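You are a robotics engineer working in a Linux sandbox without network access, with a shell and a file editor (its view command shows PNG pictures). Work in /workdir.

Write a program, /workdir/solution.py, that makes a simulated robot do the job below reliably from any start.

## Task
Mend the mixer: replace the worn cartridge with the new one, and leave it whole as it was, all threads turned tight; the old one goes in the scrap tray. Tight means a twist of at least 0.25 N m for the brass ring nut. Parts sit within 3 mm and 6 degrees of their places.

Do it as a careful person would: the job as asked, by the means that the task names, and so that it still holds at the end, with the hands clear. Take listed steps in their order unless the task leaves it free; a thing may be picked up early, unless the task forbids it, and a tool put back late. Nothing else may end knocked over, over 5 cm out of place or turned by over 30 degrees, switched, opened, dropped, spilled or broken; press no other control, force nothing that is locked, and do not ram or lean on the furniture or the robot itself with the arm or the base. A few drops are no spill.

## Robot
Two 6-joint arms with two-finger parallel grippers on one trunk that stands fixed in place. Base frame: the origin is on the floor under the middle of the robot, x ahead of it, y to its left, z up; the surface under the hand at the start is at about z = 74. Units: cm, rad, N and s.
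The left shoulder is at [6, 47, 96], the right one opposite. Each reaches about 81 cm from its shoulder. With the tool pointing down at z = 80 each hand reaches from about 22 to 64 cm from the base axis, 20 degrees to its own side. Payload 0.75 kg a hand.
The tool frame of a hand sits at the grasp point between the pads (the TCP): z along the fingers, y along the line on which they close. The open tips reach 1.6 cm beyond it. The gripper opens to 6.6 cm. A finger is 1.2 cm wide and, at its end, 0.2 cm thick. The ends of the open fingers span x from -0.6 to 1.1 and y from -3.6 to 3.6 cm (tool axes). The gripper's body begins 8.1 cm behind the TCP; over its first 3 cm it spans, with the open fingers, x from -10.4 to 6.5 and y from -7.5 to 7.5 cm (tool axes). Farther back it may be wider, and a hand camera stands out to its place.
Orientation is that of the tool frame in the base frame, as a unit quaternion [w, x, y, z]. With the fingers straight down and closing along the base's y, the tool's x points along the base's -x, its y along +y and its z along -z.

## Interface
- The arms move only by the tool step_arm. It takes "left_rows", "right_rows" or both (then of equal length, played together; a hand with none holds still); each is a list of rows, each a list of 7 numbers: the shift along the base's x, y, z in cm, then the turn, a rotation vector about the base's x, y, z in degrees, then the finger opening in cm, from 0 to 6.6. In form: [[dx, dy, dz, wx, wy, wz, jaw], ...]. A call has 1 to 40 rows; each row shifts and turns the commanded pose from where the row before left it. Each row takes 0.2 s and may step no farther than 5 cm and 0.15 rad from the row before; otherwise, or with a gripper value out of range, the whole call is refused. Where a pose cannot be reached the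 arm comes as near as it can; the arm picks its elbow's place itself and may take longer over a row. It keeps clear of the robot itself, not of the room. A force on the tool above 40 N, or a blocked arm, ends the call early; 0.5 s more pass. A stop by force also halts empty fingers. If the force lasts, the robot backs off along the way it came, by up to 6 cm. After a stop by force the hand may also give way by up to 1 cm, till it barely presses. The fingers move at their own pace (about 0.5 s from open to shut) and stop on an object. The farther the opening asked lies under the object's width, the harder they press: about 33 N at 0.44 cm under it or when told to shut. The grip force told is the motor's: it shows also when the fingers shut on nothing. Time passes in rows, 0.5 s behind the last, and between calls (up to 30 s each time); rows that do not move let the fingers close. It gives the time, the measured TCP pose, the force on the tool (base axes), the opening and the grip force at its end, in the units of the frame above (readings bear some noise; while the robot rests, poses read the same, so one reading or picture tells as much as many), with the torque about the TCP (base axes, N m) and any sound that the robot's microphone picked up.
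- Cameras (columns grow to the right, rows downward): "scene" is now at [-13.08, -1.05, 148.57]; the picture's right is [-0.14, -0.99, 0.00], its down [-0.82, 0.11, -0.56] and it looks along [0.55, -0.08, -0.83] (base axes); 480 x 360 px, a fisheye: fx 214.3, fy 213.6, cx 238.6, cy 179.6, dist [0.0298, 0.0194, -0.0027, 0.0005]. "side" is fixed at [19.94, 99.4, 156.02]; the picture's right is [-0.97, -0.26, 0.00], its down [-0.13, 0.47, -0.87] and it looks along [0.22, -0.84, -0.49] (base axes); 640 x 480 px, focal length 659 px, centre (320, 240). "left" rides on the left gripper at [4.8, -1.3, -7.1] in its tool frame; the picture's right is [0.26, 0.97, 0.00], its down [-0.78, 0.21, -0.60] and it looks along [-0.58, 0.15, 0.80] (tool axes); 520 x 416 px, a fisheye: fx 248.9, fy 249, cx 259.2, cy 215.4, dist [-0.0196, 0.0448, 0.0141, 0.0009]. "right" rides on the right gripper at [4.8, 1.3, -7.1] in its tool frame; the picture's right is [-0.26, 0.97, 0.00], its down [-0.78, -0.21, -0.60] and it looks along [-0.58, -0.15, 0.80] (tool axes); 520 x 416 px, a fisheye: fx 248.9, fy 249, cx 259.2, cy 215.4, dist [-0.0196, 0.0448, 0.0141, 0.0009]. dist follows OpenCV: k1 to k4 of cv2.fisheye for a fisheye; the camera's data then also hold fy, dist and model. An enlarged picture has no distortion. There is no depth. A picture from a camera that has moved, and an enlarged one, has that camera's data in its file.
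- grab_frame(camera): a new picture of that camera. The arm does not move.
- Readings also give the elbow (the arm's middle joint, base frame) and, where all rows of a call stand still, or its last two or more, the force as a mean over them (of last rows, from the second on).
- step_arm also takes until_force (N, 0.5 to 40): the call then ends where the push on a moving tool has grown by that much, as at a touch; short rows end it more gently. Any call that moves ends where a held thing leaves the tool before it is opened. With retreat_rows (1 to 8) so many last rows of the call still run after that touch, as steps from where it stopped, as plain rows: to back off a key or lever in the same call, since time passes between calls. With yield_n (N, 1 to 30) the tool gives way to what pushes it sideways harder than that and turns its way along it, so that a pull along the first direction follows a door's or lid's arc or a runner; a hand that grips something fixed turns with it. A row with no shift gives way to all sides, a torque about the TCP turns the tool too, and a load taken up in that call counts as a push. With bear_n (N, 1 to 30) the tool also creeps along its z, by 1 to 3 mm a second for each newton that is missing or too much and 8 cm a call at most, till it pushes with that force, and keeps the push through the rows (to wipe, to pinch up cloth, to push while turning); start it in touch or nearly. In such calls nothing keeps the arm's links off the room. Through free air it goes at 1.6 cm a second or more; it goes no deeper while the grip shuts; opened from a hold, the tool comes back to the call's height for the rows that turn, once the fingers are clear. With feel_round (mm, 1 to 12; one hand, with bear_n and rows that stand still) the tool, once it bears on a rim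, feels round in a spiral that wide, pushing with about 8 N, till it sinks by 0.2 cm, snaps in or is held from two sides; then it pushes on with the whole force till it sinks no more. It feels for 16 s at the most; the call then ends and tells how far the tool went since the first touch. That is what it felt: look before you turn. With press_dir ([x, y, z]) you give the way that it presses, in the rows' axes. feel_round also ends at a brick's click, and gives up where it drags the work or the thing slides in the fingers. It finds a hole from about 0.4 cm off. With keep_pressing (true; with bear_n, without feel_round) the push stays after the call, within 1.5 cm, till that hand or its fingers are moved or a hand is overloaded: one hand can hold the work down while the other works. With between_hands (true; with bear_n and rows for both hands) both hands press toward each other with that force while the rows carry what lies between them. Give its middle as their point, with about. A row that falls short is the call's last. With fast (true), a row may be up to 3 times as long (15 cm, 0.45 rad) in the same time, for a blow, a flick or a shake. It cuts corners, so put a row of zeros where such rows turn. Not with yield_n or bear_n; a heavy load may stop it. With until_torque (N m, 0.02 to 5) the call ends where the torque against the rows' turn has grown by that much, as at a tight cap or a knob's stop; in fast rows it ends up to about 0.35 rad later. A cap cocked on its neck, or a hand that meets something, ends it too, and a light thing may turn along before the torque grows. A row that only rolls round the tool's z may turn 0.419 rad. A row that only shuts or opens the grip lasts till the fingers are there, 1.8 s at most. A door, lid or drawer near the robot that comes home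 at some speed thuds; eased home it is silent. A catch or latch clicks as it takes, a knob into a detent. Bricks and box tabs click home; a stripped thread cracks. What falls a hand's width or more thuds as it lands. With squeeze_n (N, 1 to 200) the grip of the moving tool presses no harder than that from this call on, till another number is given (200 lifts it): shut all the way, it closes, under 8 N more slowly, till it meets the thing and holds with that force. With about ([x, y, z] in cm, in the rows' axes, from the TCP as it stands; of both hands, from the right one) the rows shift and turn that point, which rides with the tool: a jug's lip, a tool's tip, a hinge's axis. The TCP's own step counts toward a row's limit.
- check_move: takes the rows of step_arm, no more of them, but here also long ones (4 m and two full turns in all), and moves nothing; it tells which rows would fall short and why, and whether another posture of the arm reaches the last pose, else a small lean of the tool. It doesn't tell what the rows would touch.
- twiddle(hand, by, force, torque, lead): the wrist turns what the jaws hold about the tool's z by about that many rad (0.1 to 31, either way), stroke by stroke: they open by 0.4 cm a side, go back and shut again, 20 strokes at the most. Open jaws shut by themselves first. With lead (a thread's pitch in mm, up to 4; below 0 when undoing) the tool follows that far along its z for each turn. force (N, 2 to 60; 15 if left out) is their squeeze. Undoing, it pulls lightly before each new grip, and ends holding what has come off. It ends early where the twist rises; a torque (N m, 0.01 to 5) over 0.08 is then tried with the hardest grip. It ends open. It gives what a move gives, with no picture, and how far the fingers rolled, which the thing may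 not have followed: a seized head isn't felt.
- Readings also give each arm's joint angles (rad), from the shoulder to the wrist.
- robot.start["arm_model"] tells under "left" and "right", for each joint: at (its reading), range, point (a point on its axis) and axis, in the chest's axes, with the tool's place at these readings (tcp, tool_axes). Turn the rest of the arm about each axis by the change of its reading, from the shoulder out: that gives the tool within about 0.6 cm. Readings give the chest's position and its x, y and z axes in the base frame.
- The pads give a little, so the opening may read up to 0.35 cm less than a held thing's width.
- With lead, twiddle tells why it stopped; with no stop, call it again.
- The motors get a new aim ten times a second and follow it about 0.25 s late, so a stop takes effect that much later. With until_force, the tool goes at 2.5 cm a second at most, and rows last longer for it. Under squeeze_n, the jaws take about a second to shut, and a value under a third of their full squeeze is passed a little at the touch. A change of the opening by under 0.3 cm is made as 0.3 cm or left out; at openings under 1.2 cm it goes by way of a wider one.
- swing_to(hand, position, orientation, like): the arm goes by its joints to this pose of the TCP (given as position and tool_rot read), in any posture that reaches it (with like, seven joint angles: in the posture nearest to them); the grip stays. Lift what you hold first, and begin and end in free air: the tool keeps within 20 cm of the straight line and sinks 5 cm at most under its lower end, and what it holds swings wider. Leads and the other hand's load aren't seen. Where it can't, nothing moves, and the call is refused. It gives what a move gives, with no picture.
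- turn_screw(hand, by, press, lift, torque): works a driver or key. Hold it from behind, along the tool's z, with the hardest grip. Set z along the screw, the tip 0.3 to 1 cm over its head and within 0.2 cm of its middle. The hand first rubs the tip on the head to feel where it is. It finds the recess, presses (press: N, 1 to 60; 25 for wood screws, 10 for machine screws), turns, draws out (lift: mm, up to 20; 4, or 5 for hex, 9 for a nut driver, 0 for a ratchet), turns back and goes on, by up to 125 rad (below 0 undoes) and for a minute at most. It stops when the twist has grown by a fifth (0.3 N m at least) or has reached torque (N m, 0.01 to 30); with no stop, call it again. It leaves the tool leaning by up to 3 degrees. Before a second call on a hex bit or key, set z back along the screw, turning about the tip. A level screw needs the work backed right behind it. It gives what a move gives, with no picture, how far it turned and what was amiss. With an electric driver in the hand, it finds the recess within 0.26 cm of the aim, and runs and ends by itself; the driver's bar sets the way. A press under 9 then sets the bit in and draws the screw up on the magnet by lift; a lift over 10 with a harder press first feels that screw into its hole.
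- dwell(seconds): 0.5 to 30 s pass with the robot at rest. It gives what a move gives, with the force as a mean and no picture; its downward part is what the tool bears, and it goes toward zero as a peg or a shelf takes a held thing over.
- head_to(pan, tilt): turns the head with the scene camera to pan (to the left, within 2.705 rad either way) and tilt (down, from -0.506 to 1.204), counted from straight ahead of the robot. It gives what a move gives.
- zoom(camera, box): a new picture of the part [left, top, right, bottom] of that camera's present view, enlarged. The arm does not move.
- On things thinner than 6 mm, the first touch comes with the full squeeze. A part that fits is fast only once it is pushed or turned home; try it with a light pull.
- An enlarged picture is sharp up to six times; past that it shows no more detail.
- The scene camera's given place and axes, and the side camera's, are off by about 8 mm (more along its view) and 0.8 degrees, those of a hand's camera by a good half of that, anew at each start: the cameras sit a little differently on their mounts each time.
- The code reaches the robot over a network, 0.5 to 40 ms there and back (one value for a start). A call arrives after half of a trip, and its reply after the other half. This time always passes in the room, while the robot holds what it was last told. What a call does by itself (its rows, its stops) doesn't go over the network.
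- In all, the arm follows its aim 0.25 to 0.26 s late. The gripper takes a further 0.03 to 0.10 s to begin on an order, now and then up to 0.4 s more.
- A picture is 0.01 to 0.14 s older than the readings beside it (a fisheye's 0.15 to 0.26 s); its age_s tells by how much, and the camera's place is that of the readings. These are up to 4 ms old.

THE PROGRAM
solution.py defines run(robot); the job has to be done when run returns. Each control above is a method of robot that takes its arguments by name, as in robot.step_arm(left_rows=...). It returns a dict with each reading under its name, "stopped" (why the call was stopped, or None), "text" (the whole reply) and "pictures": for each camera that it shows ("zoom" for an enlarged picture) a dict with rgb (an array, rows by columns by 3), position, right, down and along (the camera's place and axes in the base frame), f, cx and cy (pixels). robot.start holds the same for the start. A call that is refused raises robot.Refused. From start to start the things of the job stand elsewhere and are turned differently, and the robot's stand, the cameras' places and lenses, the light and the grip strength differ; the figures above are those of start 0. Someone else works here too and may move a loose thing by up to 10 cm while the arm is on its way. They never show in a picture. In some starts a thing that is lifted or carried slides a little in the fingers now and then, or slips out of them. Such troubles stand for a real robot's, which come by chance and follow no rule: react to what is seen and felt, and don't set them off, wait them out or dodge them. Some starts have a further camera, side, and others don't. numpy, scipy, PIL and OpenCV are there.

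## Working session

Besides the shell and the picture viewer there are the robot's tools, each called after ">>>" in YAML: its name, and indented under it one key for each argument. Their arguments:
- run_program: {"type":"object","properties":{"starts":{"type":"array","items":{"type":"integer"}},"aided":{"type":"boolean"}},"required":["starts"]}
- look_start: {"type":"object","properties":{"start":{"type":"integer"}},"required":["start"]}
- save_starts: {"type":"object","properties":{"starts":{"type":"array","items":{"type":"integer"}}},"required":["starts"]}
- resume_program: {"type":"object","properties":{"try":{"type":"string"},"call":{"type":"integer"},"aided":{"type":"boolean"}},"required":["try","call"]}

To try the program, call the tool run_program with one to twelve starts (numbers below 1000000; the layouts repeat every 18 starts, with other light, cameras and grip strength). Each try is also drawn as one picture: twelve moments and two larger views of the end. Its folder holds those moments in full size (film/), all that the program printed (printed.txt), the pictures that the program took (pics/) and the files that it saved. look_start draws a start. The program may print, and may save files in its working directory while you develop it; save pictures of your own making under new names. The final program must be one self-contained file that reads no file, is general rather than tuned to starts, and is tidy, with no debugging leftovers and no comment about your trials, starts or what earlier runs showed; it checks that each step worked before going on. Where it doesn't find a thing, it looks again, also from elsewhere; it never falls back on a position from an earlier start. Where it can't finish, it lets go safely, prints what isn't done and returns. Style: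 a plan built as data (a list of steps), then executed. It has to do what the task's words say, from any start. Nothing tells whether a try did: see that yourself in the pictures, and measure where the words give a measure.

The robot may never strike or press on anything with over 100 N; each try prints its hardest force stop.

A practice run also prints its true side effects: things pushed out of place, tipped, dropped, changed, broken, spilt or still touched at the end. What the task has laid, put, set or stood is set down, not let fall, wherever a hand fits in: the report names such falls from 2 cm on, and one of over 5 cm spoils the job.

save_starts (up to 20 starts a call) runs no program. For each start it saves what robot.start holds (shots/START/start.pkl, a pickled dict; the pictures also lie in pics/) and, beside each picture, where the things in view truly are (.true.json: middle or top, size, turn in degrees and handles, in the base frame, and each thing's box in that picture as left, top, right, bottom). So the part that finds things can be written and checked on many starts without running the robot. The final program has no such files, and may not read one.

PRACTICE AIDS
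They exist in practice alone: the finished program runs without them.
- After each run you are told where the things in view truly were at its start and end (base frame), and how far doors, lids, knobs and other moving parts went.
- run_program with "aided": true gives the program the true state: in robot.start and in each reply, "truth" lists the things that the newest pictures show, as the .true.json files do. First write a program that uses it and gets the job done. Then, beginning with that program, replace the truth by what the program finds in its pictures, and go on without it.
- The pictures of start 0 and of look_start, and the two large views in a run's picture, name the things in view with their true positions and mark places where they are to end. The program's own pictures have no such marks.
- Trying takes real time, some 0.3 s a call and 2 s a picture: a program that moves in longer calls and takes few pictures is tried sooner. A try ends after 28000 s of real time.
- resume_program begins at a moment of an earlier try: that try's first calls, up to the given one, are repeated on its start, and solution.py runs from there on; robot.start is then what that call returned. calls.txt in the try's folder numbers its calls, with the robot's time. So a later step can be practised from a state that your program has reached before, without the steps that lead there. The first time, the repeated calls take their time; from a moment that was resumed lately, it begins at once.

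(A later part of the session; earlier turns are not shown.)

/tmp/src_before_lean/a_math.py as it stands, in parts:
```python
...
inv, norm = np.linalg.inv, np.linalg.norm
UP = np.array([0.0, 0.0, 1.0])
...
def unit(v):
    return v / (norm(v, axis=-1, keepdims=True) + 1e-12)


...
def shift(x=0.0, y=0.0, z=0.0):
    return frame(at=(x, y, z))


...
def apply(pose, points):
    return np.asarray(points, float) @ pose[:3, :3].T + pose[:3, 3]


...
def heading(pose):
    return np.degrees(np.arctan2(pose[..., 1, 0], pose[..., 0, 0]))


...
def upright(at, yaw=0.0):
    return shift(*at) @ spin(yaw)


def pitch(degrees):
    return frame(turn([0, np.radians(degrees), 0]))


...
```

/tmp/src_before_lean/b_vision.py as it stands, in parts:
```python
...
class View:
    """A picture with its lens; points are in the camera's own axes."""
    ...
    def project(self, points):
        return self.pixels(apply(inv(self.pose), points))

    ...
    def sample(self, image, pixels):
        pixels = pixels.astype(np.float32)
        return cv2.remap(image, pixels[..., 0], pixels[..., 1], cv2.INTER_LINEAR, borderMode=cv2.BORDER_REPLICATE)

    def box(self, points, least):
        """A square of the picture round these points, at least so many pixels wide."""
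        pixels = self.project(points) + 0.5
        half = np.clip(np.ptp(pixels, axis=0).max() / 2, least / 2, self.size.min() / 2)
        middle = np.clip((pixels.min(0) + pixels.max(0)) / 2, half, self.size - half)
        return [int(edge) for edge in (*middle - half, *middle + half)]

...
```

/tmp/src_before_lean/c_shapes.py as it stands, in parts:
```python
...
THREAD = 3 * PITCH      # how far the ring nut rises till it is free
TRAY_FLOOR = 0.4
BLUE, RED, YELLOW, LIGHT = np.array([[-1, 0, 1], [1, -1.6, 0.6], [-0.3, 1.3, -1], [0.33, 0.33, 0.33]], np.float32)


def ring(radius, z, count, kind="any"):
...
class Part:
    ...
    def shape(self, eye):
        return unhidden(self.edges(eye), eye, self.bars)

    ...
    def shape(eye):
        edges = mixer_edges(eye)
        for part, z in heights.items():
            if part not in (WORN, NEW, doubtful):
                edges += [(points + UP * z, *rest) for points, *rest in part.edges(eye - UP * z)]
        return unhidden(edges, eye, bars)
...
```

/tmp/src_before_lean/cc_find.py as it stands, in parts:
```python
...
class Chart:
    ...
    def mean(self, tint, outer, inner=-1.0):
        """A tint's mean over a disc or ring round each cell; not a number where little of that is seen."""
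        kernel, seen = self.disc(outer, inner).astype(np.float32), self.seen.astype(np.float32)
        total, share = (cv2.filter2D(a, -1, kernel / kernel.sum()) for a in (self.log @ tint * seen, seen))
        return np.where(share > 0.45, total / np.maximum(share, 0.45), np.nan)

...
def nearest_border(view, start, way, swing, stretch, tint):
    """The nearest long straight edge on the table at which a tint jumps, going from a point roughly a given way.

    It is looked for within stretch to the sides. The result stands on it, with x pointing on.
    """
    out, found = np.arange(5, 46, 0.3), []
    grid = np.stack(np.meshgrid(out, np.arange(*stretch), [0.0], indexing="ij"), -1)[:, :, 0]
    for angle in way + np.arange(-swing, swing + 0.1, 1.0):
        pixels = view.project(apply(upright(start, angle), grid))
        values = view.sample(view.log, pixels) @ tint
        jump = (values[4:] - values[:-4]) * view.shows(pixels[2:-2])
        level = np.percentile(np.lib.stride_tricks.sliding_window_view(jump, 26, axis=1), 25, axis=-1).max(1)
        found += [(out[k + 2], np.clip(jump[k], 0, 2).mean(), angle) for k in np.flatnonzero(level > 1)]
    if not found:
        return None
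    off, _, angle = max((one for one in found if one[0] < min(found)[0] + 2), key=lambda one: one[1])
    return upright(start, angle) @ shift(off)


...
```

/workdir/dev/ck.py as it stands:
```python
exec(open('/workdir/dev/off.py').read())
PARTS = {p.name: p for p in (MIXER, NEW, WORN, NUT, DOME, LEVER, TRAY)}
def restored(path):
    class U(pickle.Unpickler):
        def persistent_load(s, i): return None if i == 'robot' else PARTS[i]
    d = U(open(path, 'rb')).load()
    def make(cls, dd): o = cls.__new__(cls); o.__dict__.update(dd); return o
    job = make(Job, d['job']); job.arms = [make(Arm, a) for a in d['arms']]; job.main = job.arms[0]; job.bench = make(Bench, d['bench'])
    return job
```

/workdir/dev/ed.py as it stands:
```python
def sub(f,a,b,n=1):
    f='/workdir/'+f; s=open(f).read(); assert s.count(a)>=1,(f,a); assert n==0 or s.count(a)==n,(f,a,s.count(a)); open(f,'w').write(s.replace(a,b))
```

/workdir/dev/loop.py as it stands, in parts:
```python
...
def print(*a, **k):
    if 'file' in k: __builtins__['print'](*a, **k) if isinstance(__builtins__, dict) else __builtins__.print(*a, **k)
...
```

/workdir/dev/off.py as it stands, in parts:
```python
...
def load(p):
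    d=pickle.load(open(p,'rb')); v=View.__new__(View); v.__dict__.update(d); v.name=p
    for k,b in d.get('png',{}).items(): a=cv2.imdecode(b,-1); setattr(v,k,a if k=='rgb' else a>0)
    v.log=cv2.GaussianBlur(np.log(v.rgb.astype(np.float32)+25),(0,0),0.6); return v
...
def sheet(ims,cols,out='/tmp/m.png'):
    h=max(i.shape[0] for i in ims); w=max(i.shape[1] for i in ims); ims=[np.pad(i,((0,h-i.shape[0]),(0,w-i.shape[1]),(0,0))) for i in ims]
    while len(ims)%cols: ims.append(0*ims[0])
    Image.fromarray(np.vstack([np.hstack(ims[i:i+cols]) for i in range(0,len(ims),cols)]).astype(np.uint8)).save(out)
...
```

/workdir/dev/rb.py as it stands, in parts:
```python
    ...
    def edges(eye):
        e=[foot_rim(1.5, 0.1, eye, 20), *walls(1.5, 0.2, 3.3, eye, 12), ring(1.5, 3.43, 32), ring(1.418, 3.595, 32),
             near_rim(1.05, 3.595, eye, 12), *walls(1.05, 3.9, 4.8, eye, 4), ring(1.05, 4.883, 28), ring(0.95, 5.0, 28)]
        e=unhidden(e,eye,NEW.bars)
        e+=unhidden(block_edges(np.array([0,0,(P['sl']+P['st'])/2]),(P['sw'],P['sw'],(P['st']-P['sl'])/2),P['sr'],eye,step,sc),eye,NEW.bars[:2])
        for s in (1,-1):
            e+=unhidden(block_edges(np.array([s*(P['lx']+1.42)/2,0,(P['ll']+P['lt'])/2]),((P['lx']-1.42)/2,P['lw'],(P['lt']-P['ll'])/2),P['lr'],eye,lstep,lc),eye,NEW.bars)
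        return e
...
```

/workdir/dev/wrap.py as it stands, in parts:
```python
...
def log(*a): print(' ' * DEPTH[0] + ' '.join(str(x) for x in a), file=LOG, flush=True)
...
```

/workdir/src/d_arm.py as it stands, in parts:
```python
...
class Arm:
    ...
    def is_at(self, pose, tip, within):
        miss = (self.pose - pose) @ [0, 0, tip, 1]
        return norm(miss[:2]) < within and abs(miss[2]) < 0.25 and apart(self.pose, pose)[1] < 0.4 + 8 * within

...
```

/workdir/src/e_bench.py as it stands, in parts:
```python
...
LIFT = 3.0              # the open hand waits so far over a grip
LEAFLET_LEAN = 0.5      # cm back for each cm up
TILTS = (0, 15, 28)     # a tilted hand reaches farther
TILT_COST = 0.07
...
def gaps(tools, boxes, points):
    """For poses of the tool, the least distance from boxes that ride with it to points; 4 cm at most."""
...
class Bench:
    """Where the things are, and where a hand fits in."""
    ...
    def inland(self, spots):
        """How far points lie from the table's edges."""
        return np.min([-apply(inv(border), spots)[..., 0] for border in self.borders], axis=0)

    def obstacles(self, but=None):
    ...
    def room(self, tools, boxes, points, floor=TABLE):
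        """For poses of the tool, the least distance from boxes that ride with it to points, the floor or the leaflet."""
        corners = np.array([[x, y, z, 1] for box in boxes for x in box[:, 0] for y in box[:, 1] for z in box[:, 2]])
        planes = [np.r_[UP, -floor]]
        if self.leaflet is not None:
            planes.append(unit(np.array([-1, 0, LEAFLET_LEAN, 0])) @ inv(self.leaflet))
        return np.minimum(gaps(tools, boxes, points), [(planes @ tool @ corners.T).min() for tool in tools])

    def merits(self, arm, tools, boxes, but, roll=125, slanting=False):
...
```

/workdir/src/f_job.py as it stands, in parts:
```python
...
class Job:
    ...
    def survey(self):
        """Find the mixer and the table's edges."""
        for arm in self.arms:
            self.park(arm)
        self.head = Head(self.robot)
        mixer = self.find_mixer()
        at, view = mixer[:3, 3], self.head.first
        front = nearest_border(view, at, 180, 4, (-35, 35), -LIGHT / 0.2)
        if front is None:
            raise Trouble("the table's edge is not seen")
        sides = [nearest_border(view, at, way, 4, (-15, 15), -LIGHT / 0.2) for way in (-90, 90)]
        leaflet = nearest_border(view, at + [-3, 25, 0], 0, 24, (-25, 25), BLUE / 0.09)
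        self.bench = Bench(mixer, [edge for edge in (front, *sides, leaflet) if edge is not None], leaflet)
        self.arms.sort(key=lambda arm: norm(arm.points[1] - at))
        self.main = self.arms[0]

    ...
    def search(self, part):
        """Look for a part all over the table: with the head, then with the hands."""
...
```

```bash
cd /workdir && cat src/b_vision.py
```

```text
# ---------------------------------------------------------------- pictures

class View:
    """A picture with its lens; points are in the camera's own axes."""

    def __init__(self, picture):
        self.rgb = picture["rgb"]
        self.size = np.array(self.rgb.shape[1::-1])
        self.focal = np.array([picture["f"], picture.get("fy", picture["f"])], float)
        self.centre = np.array([picture["cx"], picture["cy"]]) - 0.5
        self.dist = picture["dist"] if picture.get("model") == "fisheye" else None
        self.told = frame(squared_up([picture[k] for k in ("right", "down", "along")]), picture["position"])
        self.pose = self.told
        self.log = cv2.GaussianBlur(np.log(self.rgb.astype(np.float32) + 25), (0, 0), 0.6)
        self.rim = np.zeros(self.rgb.shape[:2], bool)
        if self.dist is not None:
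            black = cv2.erode((self.rgb.max(2) < 8).astype(np.uint8), np.ones((5, 5)))
            rows, cols = np.indices(black.shape)
            black[np.hypot(cols - self.centre[0], rows - self.centre[1]) < 0.45 * self.size[0]] = 0
            self.rim = cv2.dilate(black, np.ones((15, 15))) > 0
        self.hidden = self.rim

    def bend(self, angle):
        return angle * np.polyval(np.r_[self.dist[::-1], 1], angle * angle)

    def pixels(self, points):
        if self.dist is None:
            return self.centre + self.focal * points[..., :2] / np.maximum(points[..., 2:], 1e-2)
        off = norm(points[..., :2], axis=-1, keepdims=True) + 1e-9
        angle = np.minimum(np.arctan2(off, points[..., 2:]), 1.6)
        return self.centre + self.focal * points[..., :2] / off * self.bend(angle)

    def rays(self, pixels):
        flat = (np.asarray(pixels, float) - self.centre) / self.focal
        if self.dist is None:
            return unit(np.concatenate([flat, np.ones_like(flat[..., :1])], -1))
        off, angles = norm(flat, axis=-1, keepdims=True) + 1e-9, np.linspace(0, 1.6, 800)
        angle = np.interp(off, np.maximum.accumulate(self.bend(angles)), angles)
        return np.concatenate([flat / off * np.sin(angle), np.cos(angle)], -1)

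    def project(self, points):
        return self.pixels(apply(inv(self.pose), points))

    def on_plane(self, pixels, z):
        rays, eye = self.rays(pixels) @ self.pose[:3, :3].T, self.pose[:3, 3]
        return eye + rays * (z - eye[2]) / np.minimum(rays[..., 2:], -1e-3)

    def shows(self, pixels):
        inside = ((pixels > 2) & (pixels < self.size - 3)).all(-1)
        at = np.clip(np.round(pixels), 0, self.size - 1).astype(int)
        return inside & ~self.hidden[at[..., 1], at[..., 0]]

    def sample(self, image, pixels):
        pixels = pixels.astype(np.float32)
        return cv2.remap(image, pixels[..., 0], pixels[..., 1], cv2.INTER_LINEAR, borderMode=cv2.BORDER_REPLICATE)

    def box(self, points, least):
        """A square of the picture round these points, at least so many pixels wide."""
        pixels = self.project(points) + 0.5
        half = np.clip(np.ptp(pixels, axis=0).max() / 2, least / 2, self.size.min() / 2)
        middle = np.clip((pixels.min(0) + pixels.max(0)) / 2, half, self.size - half)
        return [int(edge) for edge in (*middle - half, *middle + half)]

    def hide_part(self, part, pose):
        for points in part.skin(0.15):
            self.hide(apply(inv(self.pose) @ pose, points), 2)

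    def hide(self, points, margin):
        """Leave out the convex outline of these points (camera's axes) from now on."""
        hull = cv2.convexHull(np.clip(self.pixels(points), -3000, 3000).round().astype(np.int32))
        mask = cv2.fillConvexPoly(np.zeros(self.hidden.shape, np.uint8), hull, 1)
        self.hidden = self.hidden | (cv2.polylines(mask, [hull], True, 1, 2 * margin) > 0)


# ---------------------------------------------------------------- fitting outlines
# A shape is a function of the eye's place. It gives its visible edges as (points, directions, kind).
# Each edge runs counter-clockwise round its inside as the eye sees it; kind tells what the inside is.

def line(a, b, count):
    a, b = np.array(a, float), np.array(b, float)
    return a + (b - a) * (np.arange(count)[:, None] + 0.5) / count, np.tile(unit(b - a), (count, 1))


def arc(radius, z, middle, half, count):
    angle = middle + half * (2 * (np.arange(count) + 0.5) / count - 1)
    cos, sin = np.cos(angle), np.sin(angle)
    return np.c_[radius * cos, radius * sin, np.full(count, z)], np.c_[-sin, cos, 0 * cos]


def flanks(a, b, radius, eye, count):
    """The two outlines of a round bar from a to b."""
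    a, b = np.array(a, float), np.array(b, float)
    along = unit(b - a)
    toward = eye - a - along * ((eye - a) @ along)
    cos = min(radius / norm(toward), 1.0)
    mid, side = radius * cos * unit(toward), radius * np.sqrt(1 - cos ** 2) * np.cross(along, unit(toward))
    return [line(a + mid + side, b + mid + side, count), line(b + mid - side, a + mid - side, count)]


def behind_bar(points, eye, a, b, radius):
    a, b = np.array(a, float), np.array(b, float)
    along, start, way = unit(b - a), points - a, eye - points
    z, dz = start @ along, way @ along + 1e-9
    start, way = start - np.outer(z, along), way - np.outer(dz, along)
    aa, bb = (way * way).sum(1) + 1e-12, (start * way).sum(1)
    disc = bb * bb - aa * ((start * start).sum(1) - radius ** 2)
    root, ends = np.sqrt(np.maximum(disc, 0)), np.sort([-z / dz, (norm(b - a) - z) / dz], axis=0)
    first = np.maximum(np.maximum((-bb - root) / aa, ends[0]), 0)
    return (disc > 0) & (np.minimum(np.minimum((root - bb) / aa, ends[1]), 1) > first)


def unhidden(edges, eye, bars):
    left = []
    for points, directions, kind in edges:
        free = np.ones(len(points), bool)
        for bar in bars:
            free &= ~behind_bar(points, eye, *bar)
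        left.append((points[free], directions[free], kind))
    return left


KINDS = {"dark": (0.33, 0.33, 0.33), "light": (-0.33, -0.33, -0.33), "blue": (0.6, 0.0, -0.6),
         "red": (-0.8, 0.8, 0.0), "brass": (-0.4, -0.5, 0.9), "grey": (0.9, 0.0, -0.9)}


def edge_strength(slopes, kind):
    if kind == "any":
        return norm(slopes, axis=-1) / 1.73
    return np.maximum(slopes @ np.array(KINDS[kind], np.float32), 0)


def pixel_rates(view, pose, points):
    """Pixels of points, and how they move with a twist of the pose."""
    pixels, rates = view.pixels(apply(pose, points)), np.empty((len(points), 2, 6))
    for k, axis in enumerate(np.eye(3) * 1e-4):
        rates[:, :, k] = view.pixels(apply(pose, points + axis)) - pixels
        rates[:, :, k + 3] = view.pixels(apply(pose, points + np.cross(axis, points))) - pixels
    return pixels, rates * 1e4


class Probe:
    """The edge strengths across a shape's outline, up to some pixels to each side."""

    def __init__(self, view, pose, shape, reach):
        edges = [edge for edge in shape(inv(pose)[:3, 3]) if len(edge[0])]
        points, directions = (np.vstack([edge[k] for edge in edges] + [np.zeros((1, 3))]) for k in (0, 1))
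        kinds = np.array([kind for some, _, kind in edges for _ in some] + [""])
        pixels, rates = pixel_rates(view, pose, points)
        along = unit(np.einsum("nij,nj->ni", rates[:, :, :3], directions))
        across = np.c_[-along[:, 1], along[:, 0]]
        steps = np.arange(-reach - 1, reach + 1.01, 0.5)
        spots = pixels[:, None] + steps[:, None] * across[:, None]
        colours = sum(view.sample(view.log, spots + k * along[:, None]) for k in range(-2, 3)) / 5
        slopes = colours[:, 2:] - colours[:, :-2]
        strength = np.zeros(slopes.shape[:2])
        for kind in set(kinds) - {""}:
            strength[kinds == kind] = edge_strength(slopes[kinds == kind], kind)
        strength *= view.shows(spots[:, 1:-1])
        seen = view.shows(pixels) & (kinds != "")
        self.pixels, self.across, self.steps = pixels[seen], across[seen], steps[1:-1]
        self.rates, self.strength = np.einsum("ni,nik->nk", across, rates)[seen], strength[seen]
        self.peaks, mid = np.zeros_like(self.strength), self.strength[:, 1:-1]
        self.peaks[:, 1:-1] = mid * (mid >= self.strength[:, :-2]) * (mid > self.strength[:, 2:])
        self.count = int(seen.sum())


CLEAR = 0.28        # a thing is there if this share of its outline lies on edges


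def clearness(strength, level=0.04):
    return strength ** 2 / (strength ** 2 + level ** 2)


def likely_poses(view, guess, cov, shape):
    """A few poses near the guess at which many edges of the picture lie on the outline."""
    probe = Probe(view, guess, shape, 1)
    if probe.count < 8:
        return [guess]
    play = np.sqrt(np.einsum("ni,ij,nj->n", probe.rates, cov, probe.rates))
    probe = Probe(view, guess, shape, np.clip(np.ceil(3 * np.percentile(play, 90)), 4, 70))
    values, vectors = np.linalg.eigh(cov)
    scale = vectors * np.sqrt(np.maximum(values, 0))
    rates, clear, rows = probe.rates @ scale, clearness(probe.peaks), np.arange(probe.count)
    metric = rates.T @ rates / probe.count + 1e-9 * np.eye(6)
    trials, width = np.vstack([np.zeros(6), 1.2 * RNG.normal(size=(2500, 6))]), max(0.3 * np.median(play), 1.0)
    while True:
        half = int(6 * width)
        padded, merit = np.pad(clear, ((0, 0), (half, half))), np.zeros_like(clear)
        for k in range(2 * half + 1):
            merit = np.maximum(merit, padded[:, k:k + clear.shape[1]] * np.exp(-(k - half) ** 2 / (8 * width ** 2)))
        merit[:, [0, -1]] = 0
        stride = 1.5 * np.linalg.cholesky(inv(6 * metric / width ** 2 + 4 * np.eye(6)))
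        for _ in range(4):
            at = np.clip(np.round((trials @ rates.T - probe.steps[0]) * 2).astype(int), 0, clear.shape[1] - 1)
            ranked = trials[np.argsort(0.5 * (trials ** 2).sum(1) - merit[rows, at].sum(1))[:400]]
            apart, free, best = ranked @ np.linalg.cholesky(metric), np.ones(len(ranked), bool), []
            while free.any() and len(best) < 20:
                best.append(np.argmax(free))
                free &= norm(apart - apart[best[-1]], axis=1) > width
            best = ranked[best]
            trials = np.vstack([best, np.repeat(best, 40, 0) + RNG.normal(size=(40 * len(best), 6)) @ stride.T])
        if width <= 1.0:
            return [guess @ twist(scale @ trial) for trial in best[:4]]
        width = max(width / 2, 1.0)


class Fit:
    """A shape's pose in the camera's axes, drawn to the nearest edges of the picture.

    share tells how much of its outline lies on edges; whole is high only if that holds in all directions.
    """

    def __init__(self, view, pose, guess, cov, shape):
        self.pose, self.info, self.score, self.share, self.count = pose, np.zeros((6, 6)), 0.0, 0.0, 0
        self.cov, self.whole = cov, 0.0
        prior = inv(cov)
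        for reach in (3, 2, 2, 1.5):
            probe = Probe(view, self.pose, shape, 3)
            if probe.count < 6:
                return
            merit = clearness(probe.peaks, 0.06) * np.exp(-(probe.steps / reach) ** 2)
            rows, at = np.arange(probe.count), np.clip(merit.argmax(1), 1, len(probe.steps) - 2)
            a, b, c = (probe.strength[rows, at + k] for k in (-1, 0, 1))
            offsets = probe.steps[at] + np.clip(0.25 * (a - c) / np.minimum(a - 2 * b + c, -1e-9), -0.3, 0.3)
            clear = (merit.max(1) > 0.02) * clearness(b)
            strayed, step = untwist(inv(guess) @ self.pose), np.zeros(6)
            for _ in range(5):
                misses = offsets - probe.rates @ step
                weighted = probe.rates.T * clear / (1 + (misses / (0.3 * reach)) ** 2) ** 2 / 0.8 ** 2
                step = np.linalg.solve(weighted @ probe.rates + prior, weighted @ offsets - prior @ strayed)
            self.pose = self.pose @ twist(step)
        self.info, self.count = weighted @ probe.rates, probe.count
        self.cov = inv(self.info + prior)
        self.pixels, self.matches = probe.pixels, clear * np.exp(-0.5 * (misses / 0.6) ** 2)
        strayed = untwist(inv(guess) @ self.pose)
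        self.score, self.share = self.matches.sum() - 0.5 * strayed @ prior @ strayed, self.matches.mean()
        ways = np.arctan2(*probe.across.T)[:, None] - np.arange(6) * np.pi / 6
        weights = np.cos(ways) ** 8
        self.whole = np.exp(np.log((self.matches @ weights + 0.2) / (weights.sum(0) + 2)).mean())


def fit(view, guess, cov, shape):
    fits = [Fit(view, pose, guess, cov, shape) for pose in likely_poses(view, guess, cov, shape)]
    return max(fits, key=lambda one: one.score)


def best_fit(view, guesses, cov, shape):
    return max((fit(view, guess, cov, shape) for guess in guesses), key=lambda one: one.score)


class EdgeMaps:
    """For eight directions, where a picture has an edge that runs across them; for matching outlines roughly."""

    def __init__(self, view, slack, reach):
        slopes = np.stack(np.gradient(cv2.GaussianBlur(view.log, (0, 0), 1.0), axis=(1, 0)), -1)
        whole, self.view, self.reach, self.maps = norm(slopes, axis=(2, 3)) + 1e-9, view, reach, []
        for angle in np.arange(8) * np.pi / 8:
            across = norm(slopes @ [np.cos(angle), np.sin(angle)], axis=-1)
            clear = (clearness(across, 0.035) * (across / whole) ** 8 * ~view.hidden).astype(np.float32)
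            clear = cv2.GaussianBlur(cv2.dilate(clear, np.ones((slack, slack))), (0, 0), slack / 3)
            self.maps.append(np.pad(clear, reach))

    def match(self, pose, shape):
        """How well a shape's outline matches when slid across the picture, and its pose where it does best."""
        view, size = self.view, 2 * self.reach + 1
        points, directions = (np.vstack([edge[k] for edge in shape(inv(pose)[:3, 3])]) for k in (0, 1))
        pixels = view.pixels(apply(pose, points))
        along = view.pixels(apply(pose, points + 0.01 * directions)) - pixels
        ways = np.round(np.arctan2(along[:, 0], -along[:, 1]) * 8 / np.pi).astype(int) % 8
        total = np.zeros((size, size), np.float32)
        for (x, y), way in zip(np.clip(pixels.round(), 0, view.size - 1).astype(int), ways):
            total += self.maps[way][y:y + size, x:x + size]
        slide = np.array(np.unravel_index(total.argmax(), total.shape))[::-1] - self.reach
        ray = view.rays(view.pixels(pose[:3, 3]) + slide)
        return total.max() / len(points), frame(pose[:3, :3], ray * pose[2, 3] / ray[2])


def pinned(view, guess, cov, points, pixels, slack):
    """The guess and its covariance, given that these points show at these pixels."""
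    pose = guess
    for _ in range(5):
        seen, rates = pixel_rates(view, pose, points)
        rates = rates.reshape(-1, 6) / slack
        narrowed = inv(inv(cov) + rates.T @ rates)
        pull = rates.T @ (pixels - seen).ravel() / slack - inv(cov) @ untwist(inv(guess) @ pose)
        pose = pose @ twist(narrowed @ pull)
    return pose, narrowed
```

```bash
cd /workdir && grep -n '!!' runs/053_start2{37,43,45}/log.txt; python3 - <<'E'
import re
L=open('/workdir/runs/053_start237/log.txt').read().split('\n')
k=[i for i,l in enumerate(L) if '!!' in l][0]
for l in L[k-90:k+1]:
    if re.search(r'= (miss|sight)|> (settle|travel|reach_for|pick_up)',l): print(re.sub(r'\s+',' ',l)[:170])
E
```

```text
runs/053_start237/log.txt:604:      !! the hand does not come to rest over the new cartridge
runs/053_start243/log.txt:800:  !! the new cartridge did not sit well in the hand
runs/053_start245/log.txt:987:   !! the lever slipped out of the hand
 > settle left [38.82 6.61 82.5 ] z[0. 0.] yaw 135.0 within=0.08 @278
 = miss [-0.03 0.07 -0.11] 0.26
 = sight new cartridge [38.67 6.79 74. ] z[0. 0.] yaw 7.9 <true#286 [39.1, 6.5, 77.4] foot 74.0 yaw 9.0 tilt 0>
 > settle left [38.85 6.62 82.5 ] z[0. 0.] yaw 135.0 within=0.08 @286
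 = miss [-0.04 0.16 -0.28] 0.73
 = sight new cartridge [38.65 6.79 74. ] z[0. 0.] yaw 7.8 <true#297 [39.1, 6.5, 77.4] foot 74.0 yaw 9.0 tilt 0>
 > settle left [38.83 6.62 82.5 ] z[0. 0.] yaw 135.0 within=0.08 @297
 = miss [-0.04 0.01 0.06] 0.28
 = sight new cartridge [38.67 6.82 74. ] z[0. 0.] yaw 7.9 <true#306 [39.1, 6.5, 77.4] foot 74.0 yaw 9.0 tilt 0>
 > settle left [38.85 6.64 82.5 ] z[0. 0.] yaw 135.0 within=0.08 @306
 = miss [-0. 0.23 -0.44] 0.78
 = sight new cartridge [38.66 6.84 74. ] z[0. 0.] yaw 7.9 <true#318 [39.1, 6.5, 77.4] foot 74.0 yaw 9.0 tilt 0>
 > settle left [38.84 6.66 82.5 ] z[0. 0.] yaw 135.0 within=0.08 @318
 = miss [-0.05 0.01 0.02] 0.24
 = sight new cartridge [38.7 6.81 74. ] z[0. 0.] yaw 8.0 <true#327 [39.1, 6.5, 77.4] foot 74.0 yaw 9.0 tilt 0>
 > settle left [38.88 6.64 82.5 ] z[0. 0.] yaw 135.0 within=0.08 @327
 = miss [-0.04 -0.05 0.24] 0.40
 = sight new cartridge [38.67 6.82 74. ] z[0. 0.] yaw 7.8 <true#332 [39.1, 6.5, 77.4] foot 74.0 yaw 9.0 tilt 0>
```

```bash
cd /workdir && python3 - <<'E'
import re
L=open('/workdir/runs/053_start243/log.txt').read().split('\n')
k=[i for i,l in enumerate(L) if '!!' in l][0]
j=[i for i,l in enumerate(L) if '==== 8' in l][0]
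for l in L[j:k+1]:
    if re.search(r'= (hold|sight)|unseen|> (reach_for|pick_up|enter|set_aside)|gf=3',l): print(re.sub(r'\s+',' ',re.sub(r' t=[\d.]+ p=\[[^\]]*\]','',l))[:210])
E
python3 - <<'E'
import glob,json
for f in sorted(glob.glob('/workdir/shots/*/pics/000_scene.true.json'))[:18]:
    d=json.load(open(f)); d=d if isinstance(d,list) else d.get('things',d)
    o={t['name']:t for t in d}
    l=o.get('tap leaflet'); m=o.get('dome cover')
    if l: print(f.split('/')[3], {k:v for k,v in l.items() if k in('centre','size','yaw','tilt')}, m and m['centre'])
E
```

```text
 > pick_up right new cartridge [15] @288
 > reach_for right new cartridge [15] @288
 = sight new cartridge [46.69 -2.96 74. ] z[0. 0.] yaw 17.0 <true#295 [47.6, -2.9, 77.4] foot 74.0 yaw -163.0 tilt 0>
 = sight new cartridge [46.73 -2.98 74. ] z[0. 0.] yaw 16.9 <true#307 [47.6, -2.9, 77.4] foot 74.0 yaw -163.0 tilt 0>
 #309 r n2 d[0. 0. 0.] w[0. 0. 0.] F=[-3.7, -3.3, 5.2] Tz=0.09 gap=1.94 gf=32.7 
 #310 r n6 d[0.14 0.28 5.05] w[ 1.1 -0.9 0.6] F=[9.2, 8.2, -6.6] Tz=-0.02 gap=1.94 gf=32.9 
 = hold new cartridge [0.07 0.04 5.65] z[13. 6.9] yaw -151.7 at [46.56 -3.09 76.91] z[0.2 0.3] yaw 16.8 <true#316 [47.4, -3.0, 80.3] foot 76.9 yaw -163.0 tilt 0>
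 > set_aside right right (0,) @316
 #317 r n10 d[-11.23 4.23 -1.77] w[-1.1 0.4 12.7] F=[1.0, 1.2, 4.1] Tz=0.02 gap=1.94 gf=32.3 
 = hold new cartridge [0.06 0.04 5.7 ] z[13.1 6.7] yaw -152.4 at [35.54 1.25 77.14] z[0.1 0.1] yaw 31.2 <true#322 [36.5, 1.2, 80.4] foot 77.0 yaw -149.0 tilt 0>
 #323 r n2 d[ 1.36 -0.23 2.72] w[ 1.3 -2.1 -1. ] F=[1.9, 3.0, -8.5] Tz=-0.08 gap=1.94 gf=32.9 
 #324 r n9 d[-1.19 0.3 -4.88] w[-1.2 2. -0.6] F=[0.9, 0.6, 4.6] Tz=0.06 gap=1.94 gf=32.4 
 #325 r n12 d[ 0.05 -0.22 -0.29] w[-0.2 0.1 -0.1] F=[1.5, 1.8, 4.5] Tz=0.15 gap=1.94 gf=33.3 
 #326 r n2 d[ 0.03 -0.01 -0.91] w[-0. -0.1 -0.1] F=[0.7, -1.1, 6.9] Tz=0.13 gap=1.94 gf=33.7 
 #327 r n1 d[ 0.01 -0. -0.25] w[-0. -0. -0.] F=[-2.5, -3.7, 9.0] Tz=0.13 gap=1.94 gf=33.3 
 #328 r n1 d[-0.01 0.01 0.39] w[0. 0. 0.1] F=[-3.4, -4.0, 4.7] Tz=0.03 gap=1.94 gf=33.0 
 = sight new cartridge [35.91 1.27 74. ] z[0. 0.] yaw 29.2 <true#336 [36.8, 1.4, 77.4] foot 74.0 yaw -150.0 tilt 0>
 > pick_up right new cartridge (0,) @336
 > reach_for right new cartridge (0,) @336
 = sight new cartridge [35.92 1.15 74. ] z[0. 0.] yaw 28.9 <true#341 [36.8, 1.4, 77.4] foot 74.0 yaw -150.0 tilt 0>
 = sight new cartridge [35.91 1.17 74. ] z[0. 0.] yaw 29.0 <true#355 [36.8, 1.4, 77.4] foot 74.0 yaw -150.0 tilt 0>
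 = sight new cartridge [35.9 1.17 74. ] z[0. 0.] yaw 29.0 <true#366 [36.8, 1.4, 77.4] foot 74.0 yaw -150.0 tilt 0>
 = sight new cartridge [35.89 1.18 74. ] z[0. 0.] yaw 29.0 <true#378 [36.8, 1.4, 77.4] foot 74.0 yaw -150.0 tilt 0>
 = sight new cartridge [35.91 1.18 74. ] z[0. 0.] yaw 29.0 <true#385 [36.8, 1.4, 77.4] foot 74.0 yaw -150.0 tilt 0>
 #387 r n2 d[0. 0. 0.] w[0. 0. 0.] F=[3.6, 3.0, 5.2] Tz=0.09 gap=1.95 gf=33.0 
 #388 r n6 d[0.1 0.23 4.77] w[ 1. -0.5 0.7] F=[1.7, 2.7, -8.7] Tz=-0.02 gap=1.95 gf=32.7 
 = hold new cartridge [0.21 0.11 5.43] z[-0.9 0.5] yaw -149.1 at [35.76 1.14 76.86] z[-0.4 0.8] yaw 29.2 <true#394 [36.6, 1.4, 80.3] foot 76.8 yaw -151.0 tilt 1>
 > enter new cartridge @394
 #395 r n12 d[ 10.08 -18.97 11.51] w[ -1.4 5.7 -64. ] F=[18.0, 10.5, 1.4] Tz=0.08 gap=1.95 gf=32.4 
 = hold new cartridge [0.22 0.12 5.45] z[-0.8 0.5] yaw -148.8 at [ 46.24 -17.07 89.4 ] z[-0.4 -0.6] yaw -35.7 <true#398 [46.9, -17.0, 92.8] foot 89.4 yaw 144.0 tilt 1>
 #399 r n2 d[ 0.42 -0.85 3.28] w[ 0.2 -2.4 -0.5] F=[3.2, 2.4, -7.2] Tz=0.01 gap=1.95 gf=32.5 
 #400 r n10 d[-0.52 0.91 -6.27] w[-1.4 3.6 1. ] F=[1.9, 0.0, 4.8] Tz=0.09 gap=1.95 gf=33.2 
 #401 r n14 d[ 0.1 0.05 -0.3 ] w[-0.2 0.5 0.2] F=[1.7, 0.6, 4.5] Tz=0.06 gap=1.95 gf=33.5 
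 #402 r n14 d[ 0.07 -0.04 -0.04] w[ 0.2 -0. -0.2] F=[1.8, 0.3, 4.3] Tz=0.05 gap=1.95 gf=33.4 
 #403 r n14 d[ 0.06 -0.09 0.11] w[-0.1 0.2 0. ] F=[-0.3, -0.6, 4.6] Tz=0.04 gap=1.94 gf=33.3 
 #404 r n14 d[-0.04 0.04 -0.02] w[ 0. -0.2 -0. ] F=[1.1, 0.0, 3.4] Tz=0.07 gap=1.94 gf=32.9 
 #405 r n14 d[0.03 0.04 0.05] w[ 0.1 -0. -0.1] F=[2.4, 0.4, 4.8] Tz=0.03 gap=1.94 gf=32.7 
 #406 r n14 d[ 0.02 -0.07 -0.03] w[-0.1 0.2 0. ] F=[1.3, 0.2, 3.4] Tz=0.1 gap=1.94 gf=33.0 
 = hold new cartridge [0.22 0.14 5.77] z[ 0.1 -0.1] yaw -146.6 at [ 46.22 -17.25 87.05] z[ 0.4 -1.3] yaw -37.5 <true#411 [47.0, -17.2, 90.5] foot 87.0 yaw 143.0 tilt 1>
 #412 r n4 d[ 0.31 -0.5 6.7 ] w[ 0.4 -4.5 3.4] F=[1.7, 2.1, -6.7] Tz=-0.07 gap=1.94 gf=33.2 
 #413 r n10 d[-0.33 0.69 -5.88] w[-1.3 3.4 -1.1] F=[2.4, 0.8, 3.8] Tz=0.06 gap=1.94 gf=32.4 
 #414 r n14 d[-0.05 0.06 -0.47] w[-0.3 0.4 -0.4] F=[2.0, 0.3, 3.5] Tz=0.04 gap=1.94 gf=33.0 
 #415 r n14 d[ 0.1 -0.02 -0.13] w[-0. 0.2 0. ] F=[0.8, 1.3, 5.0] Tz=0.01 gap=1.94 gf=33.2 
 #416 r n14 d[ 0.02 -0.07 0.05] w[0.1 0.1 0.1] F=[1.5, 0.8, 4.7] Tz=0.09 gap=1.94 gf=32.7 
 #417 r n14 d[ 0.05 -0.05 0.07] w[ 0.1 -0. 0.1] F=[1.8, 0.7, 5.6] Tz=0.06 gap=1.94 gf=32.9 
 #418 r n14 d[ 0.06 -0.05 0.05] w[ 0.1 -0.1 -0.1] F=[2.1, 0.9, 5.2] Tz=0.03 gap=1.94 gf=33.4 
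 #419 r n14 d[-0.03 -0.05 -0. ] w[-0.2 0. 0.1] F=[2.6, 0.6, 9.6] Tz=0.12 gap=1.94 gf=33.2 
 = hold new cartridge [0.28 0.22 6.45] z[-2.3 -2.5] yaw -146.2 at [ 46.7 -17.09 87.14] z[-3.7 -0.7] yaw -35.7 <true#422 [47.2, -17.0, 90.5] foot 87.0 yaw 145.0 tilt 4>
 > set_aside right @422
 #423 r n11 d[ 3.77 -11.44 -10.28] w[-0.9 -5.7 48. ] F=[1.4, 0.2, 4.3] Tz=0.01 gap=1.94 gf=32.8 
 = hold new cartridge [0.29 0.23 6.45] z[-2.6 -2.9] yaw -146.4 at [ 49.53 -28.55 76.45] z[ 0.9 -0.8] yaw 15.1 <true#428 [50.2, -28.4, 80.0] foot 76.5 yaw -165.0 tilt 1>
 #429 r n2 d[ 1.1 -0.35 2.9 ] w[ 0.4 -2.6 -0.4] F=[1.0, 0.9, -8.8] Tz=-0.05 gap=1.94 gf=32.8 
 #430 r n8 d[-0.39 0.39 -4.43] w[-1.3 1.5 0.2] F=[1.7, 1.8, 3.7] Tz=-0.02 gap=1.94 gf=33.0 
 #431 r n11 d[-0.37 0.01 -0.3 ] w[-0.2 0.7 -0.1] F=[2.2, 0.9, 4.4] Tz=-0.02 gap=1.94 gf=32.3 
 #432 r n2 d[ 0.01 -0.02 -1.02] w[-0.1 -0. -0.1] F=[-3.1, -1.5, 6.2] Tz=0.02 gap=1.94 gf=32.5 
 #433 r n1 d[ 0. -0.01 -0.25] w[-0. -0. -0.] F=[-1.0, -1.4, 9.8] Tz=-0.01 gap=1.94 gf=33.7 
 #434 r n1 d[ 0. -0.01 -0.25] w[-0. -0. -0.] F=[-3.0, -1.8, 12.2] Tz=0.05 gap=1.94 gf=33.1 
 #435 r n1 d[0. 0.01 0.43] w[0. 0. 0.1] F=[-3.2, -0.7, 6.5] Tz=0.01 gap=1.94 gf=32.5 
 = sight new cartridge [ 50.35 -28.67 74. ] z[0. 0.] yaw 14.0 <true#441 [51.0, -28.5, 77.4] foot 74.0 yaw -165.0 tilt 0>
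1 {'centre': [68.6, 21.0, 87.3], 'size': [42.0, 19.3, 26.5], 'yaw': -76.0, 'tilt': 0} [37.0, -7.0, 87.2]
11 {'centre': [61.6, 10.3, 87.3], 'size': [42.0, 19.3, 26.5], 'yaw': -75.0, 'tilt': 0} [37.0, -12.0, 87.2]
7 {'centre': [61.6, 16.5, 87.3], 'size': [42.0, 19.3, 26.5], 'yaw': -91.0, 'tilt': 0} [42.0, -17.0, 87.2]
```

```bash
cd /workdir && cp -r src /tmp/src_before_leaflet && python3 - <<'E'
exec(open('dev/ed.py').read())
sub('src/cc_find.py', """    It is looked for within stretch to the sides. The result stands on it, with x pointing on.
    \"\"\"""", """    It is looked for within stretch to the sides. The result stands on its right end, with x pointing on.
    \"\"\"""")
sub('src/cc_find.py', """        found += [(out[k + 2], np.clip(jump[k], 0, 2).mean(), angle) for k in np.flatnonzero(level > 1)]
""", """        for k in np.flatnonzero(level > 1):
            end = np.argmax(np.convolve(jump[max(k - 2, 0):k + 3].max(0) > 1, np.ones(3), "valid") > 2)
            found.append((out[k + 2], np.clip(jump[k], 0, 2).mean(), angle, stretch[0] + end))
""")
sub('src/cc_find.py', """    off, _, angle = max((one for one in found if one[0] < min(found)[0] + 2), key=lambda one: one[1])
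    return upright(start, angle) @ shift(off)""", """    off, _, angle, end = max((one for one in found if one[0] < min(found)[0] + 2), key=lambda one: one[1])
    return upright(start, angle) @ shift(off, end)""")
sub('src/d_arm.py', "abs(miss[2]) < 0.25 and apart", "abs(miss[2]) < 0.15 + 1.5 * within and apart")
E
cat > /tmp/leaf.py <<'E'
exec(open('/workdir/dev/ck.py').read())
import os
runs={}
for r in sorted(glob.glob('/workdir/runs/0[45][358]_start*')):
    s=int(r.split('start')[1])
    if os.path.exists(r+'/ck7.pkl'): runs[s%18]=r
ims=[]
for lay in sorted(runs):
    r=runs[lay]
    class U(pickle.Unpickler):
        def persistent_load(s, i): return None if i == 'robot' else PARTS[i]
    d=U(open(r+'/ck7.pkl','rb')).load(); v=View.__new__(View); v.__dict__.update(d['first']); at=d['bench']['mixer'][:3,3]
    L=nearest_border(v, at+[-3,25,0],0,24,(-25,25),BLUE/0.09)
    im=v.rgb.copy()
    if L is not None:
        p=v.project(apply(L,np.array([[0,0,0],[0,42,0],[13,42,26],[13,0,26]])))
        cv2.polylines(im,[p.round().astype(np.int32)],True,(255,0,255),1)
        print(lay,(L[:3,3]-at).round(0),round(heading(L)),end=' | ')
    h,w=im.shape[:2]; im=im[:h*6//10, w//8:w*7//8]
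    ims.append(cv2.resize(im,(260,int(260*im.shape[0]/im.shape[1])),interpolation=cv2.INTER_AREA))
sheet(ims,6)
E
python3 /tmp/leaf.py
```

```text
0 [17. -6.  0.] -14 | 1 [27.  6.  0.] 12 | 2 [18.  3.  0.] -6 | 3 [29.  9.  0.] 19 | 4 [19. 13.  0.] -3 | 5 [22. 15.  0.] 7 | 6 [16.  0.  0.] 1 | 7 [10. 13.  0.] 0 | 8 [17. 10.  0.] -2 | 9 [12.  6.  0.] -2 | 10 [20. 15.  0.] -2 | 11 [20.  5.  0.] 14 | 12 [22.  4.  0.] 10 | 13 [10. -5.  0.] -22 | 14 [11. -1.  0.] -3 | 15 [18. 13.  0.] 1 | 16 [29.  8.  0.] 16 | 17 [29.  7.  0.] 13 | 
```

View /tmp/m.png

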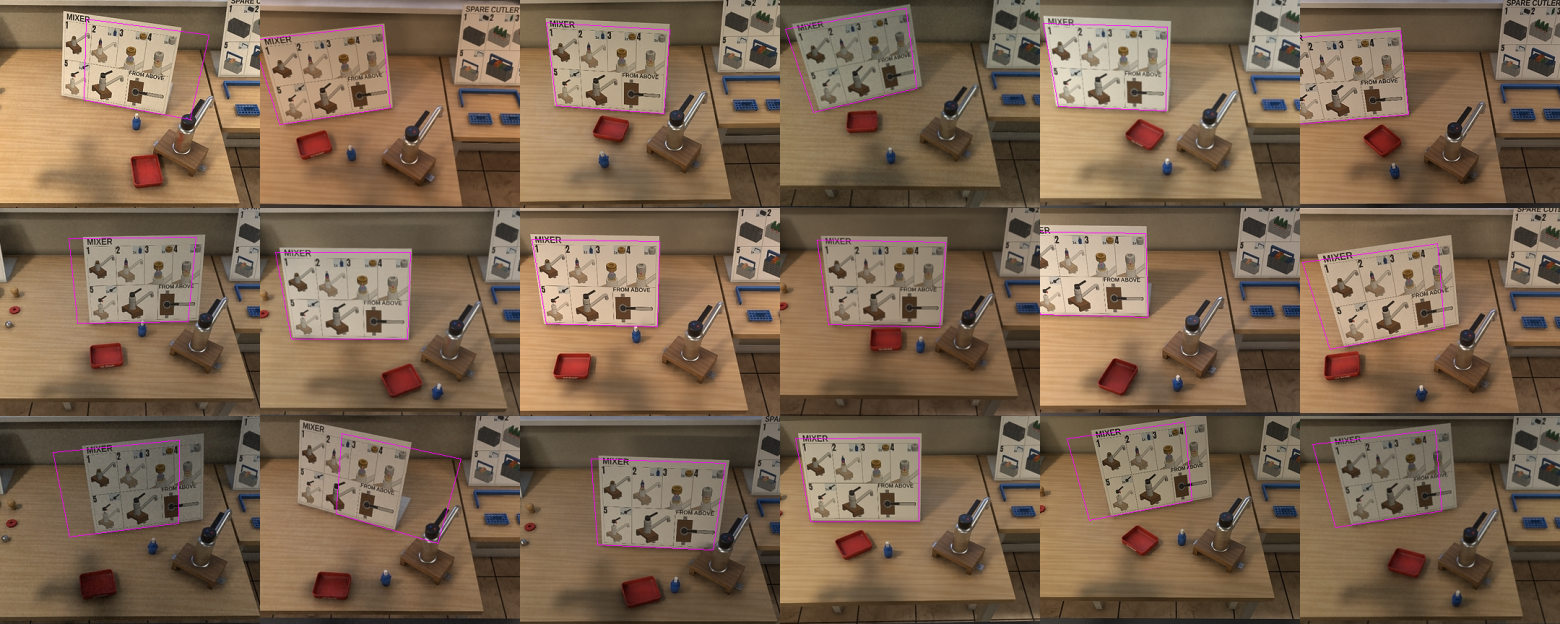

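```bash
cd /workdir && cp /tmp/src_before_leaflet/cc_find.py src/cc_find.py && python3 - <<'E'
exec(open('dev/ed.py').read())
sub('src/cc_find.py', """    return upright(start, angle) @ shift(off)
""", """    return upright(start, angle) @ shift(off)


def find_leaflet(view, mixer):
    \"\"\"The right end of the foot of the leaflet that stands behind the work, with x pointing into it; or None.\"\"\"
    foot = nearest_border(view, mixer[:3, 3] + [-3, 25, 0], 0, 24, (-25, 25), BLUE / 0.09)
    if foot is None:
        return None
    along = np.arange(-55, 40)
    points = np.stack(np.meshgrid([-1.5, 1.5], along, [0.0], indexing="ij"), -1)[:, :, 0]
    table, paper = view.sample(view.log, view.project(apply(foot, points))) @ BLUE
    return foot @ shift(y=along[np.convolve(paper - table > 0.09, np.ones(LEAFLET_WIDTH), "valid").argmax()])
""")
sub('src/c_shapes.py', """TRAY_FLOOR = 0.4
""", """TRAY_FLOOR = 0.4
LEAFLET_WIDTH = 42
LEAFLET_LEAN = 26.5     # degrees
""")
sub('src/e_bench.py', """LEAFLET_LEAN = 0.5      # cm back for each cm up
""", "")
sub('src/f_job.py', """        leaflet = nearest_border(view, at + [-3, 25, 0], 0, 24, (-25, 25), BLUE / 0.09)
        self.bench = Bench(mixer, [edge for edge in (front, *sides, leaflet) if edge is not None], leaflet)""",
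"""        self.bench = Bench(mixer, [edge for edge in (front, *sides) if edge is not None], find_leaflet(view, mixer))""")
sub('src/e_bench.py', """        \"\"\"How far points lie from the table's edges.\"\"\"
        return np.min([-apply(inv(border), spots)[..., 0] for border in self.borders], axis=0)
""", """        \"\"\"How far points lie from the table's edges and the leaflet.\"\"\"
        return np.min([-apply(inv(edge), spots)[..., 0] for edge in self.borders] + [self.off_leaflet(spots)], axis=0)

    def off_leaflet(self, points):
        \"\"\"How far points lie before the leaflet, or well beside it.\"\"\"
        if self.leaflet is None:
            return np.full(points.shape[:-1], np.inf)
        return (-apply(inv(self.leaflet @ shift(y=-4) @ pitch(LEAFLET_LEAN)), points)[..., :2]).max(-1)
""")
sub('src/e_bench.py', """        corners = np.array([[x, y, z, 1] for box in boxes for x in box[:, 0] for y in box[:, 1] for z in box[:, 2]])
        planes = [np.r_[UP, -floor]]
        if self.leaflet is not None:
            planes.append(unit(np.array([-1, 0, LEAFLET_LEAN, 0])) @ inv(self.leaflet))
        return np.minimum(gaps(tools, boxes, points), [(planes @ tool @ corners.T).min() for tool in tools])
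""", """        corners = np.array([[*corner, 1] for box in boxes for corner in product(*box.T)])
        corners = corners @ np.reshape(tools, (-1, 4, 4))[:, :3].transpose(0, 2, 1)
        free = np.minimum(corners[..., 2] - floor, self.off_leaflet(corners)).min(1)
        return np.minimum(gaps(tools, boxes, points), free)
""")
E
sed -i 's/L=nearest_border(v, at+\[-3,25,0\],0,24,(-25,25),BLUE\/0.09)/L=find_leaflet(v,d["bench"]["mixer"])/' /tmp/leaf.py
sed -i 's/print(lay,/b=Bench(d["bench"]["mixer"],[],L); print(b.off_leaflet(apply(L,np.array([[-2,10,0],[13,10,26],[5,-9,0]]))).round(1) if lay==0 else "",lay,/' /tmp/leaf.py
python3 /tmp/leaf.py; grep -n "def pitch" -A4 src/a_math.py; grep -n "def apply" -A3 src/a_math.py
```

```text
[ 1.8 -0.   5. ] 0 [19.  3.  0.] -14 |  1 [27.  5.  0.] 12 |  2 [18.  3.  0.] -6 |  3 [30.  7.  0.] 19 |  4 [19. 12.  0.] -3 |  5 [22. 14.  0.] 7 |  6 [16. -7.  0.] 1 |  7 [10. 13.  0.] 0 |  8 [17. 10.  0.] -2 |  9 [12.  5.  0.] -2 |  10 [20. 14.  0.] -2 |  11 [21. -1.  0.] 14 |  12 [24. -6.  0.] 10 |  13 [16. 11.  0.] -22 |  14 [11. -7.  0.] -3 |  15 [18. 11.  0.] 1 |  16 [31. -1.  0.] 16 |  17 [31.  1.  0.] 13 | 96:def pitch(degrees):
97-    return frame(turn([0, np.radians(degrees), 0]))
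98-
99-
100-def bank(degrees):
55:def apply(pose, points):
56-    return np.asarray(points, float) @ pose[:3, :3].T + pose[:3, 3]
57-
58-
```

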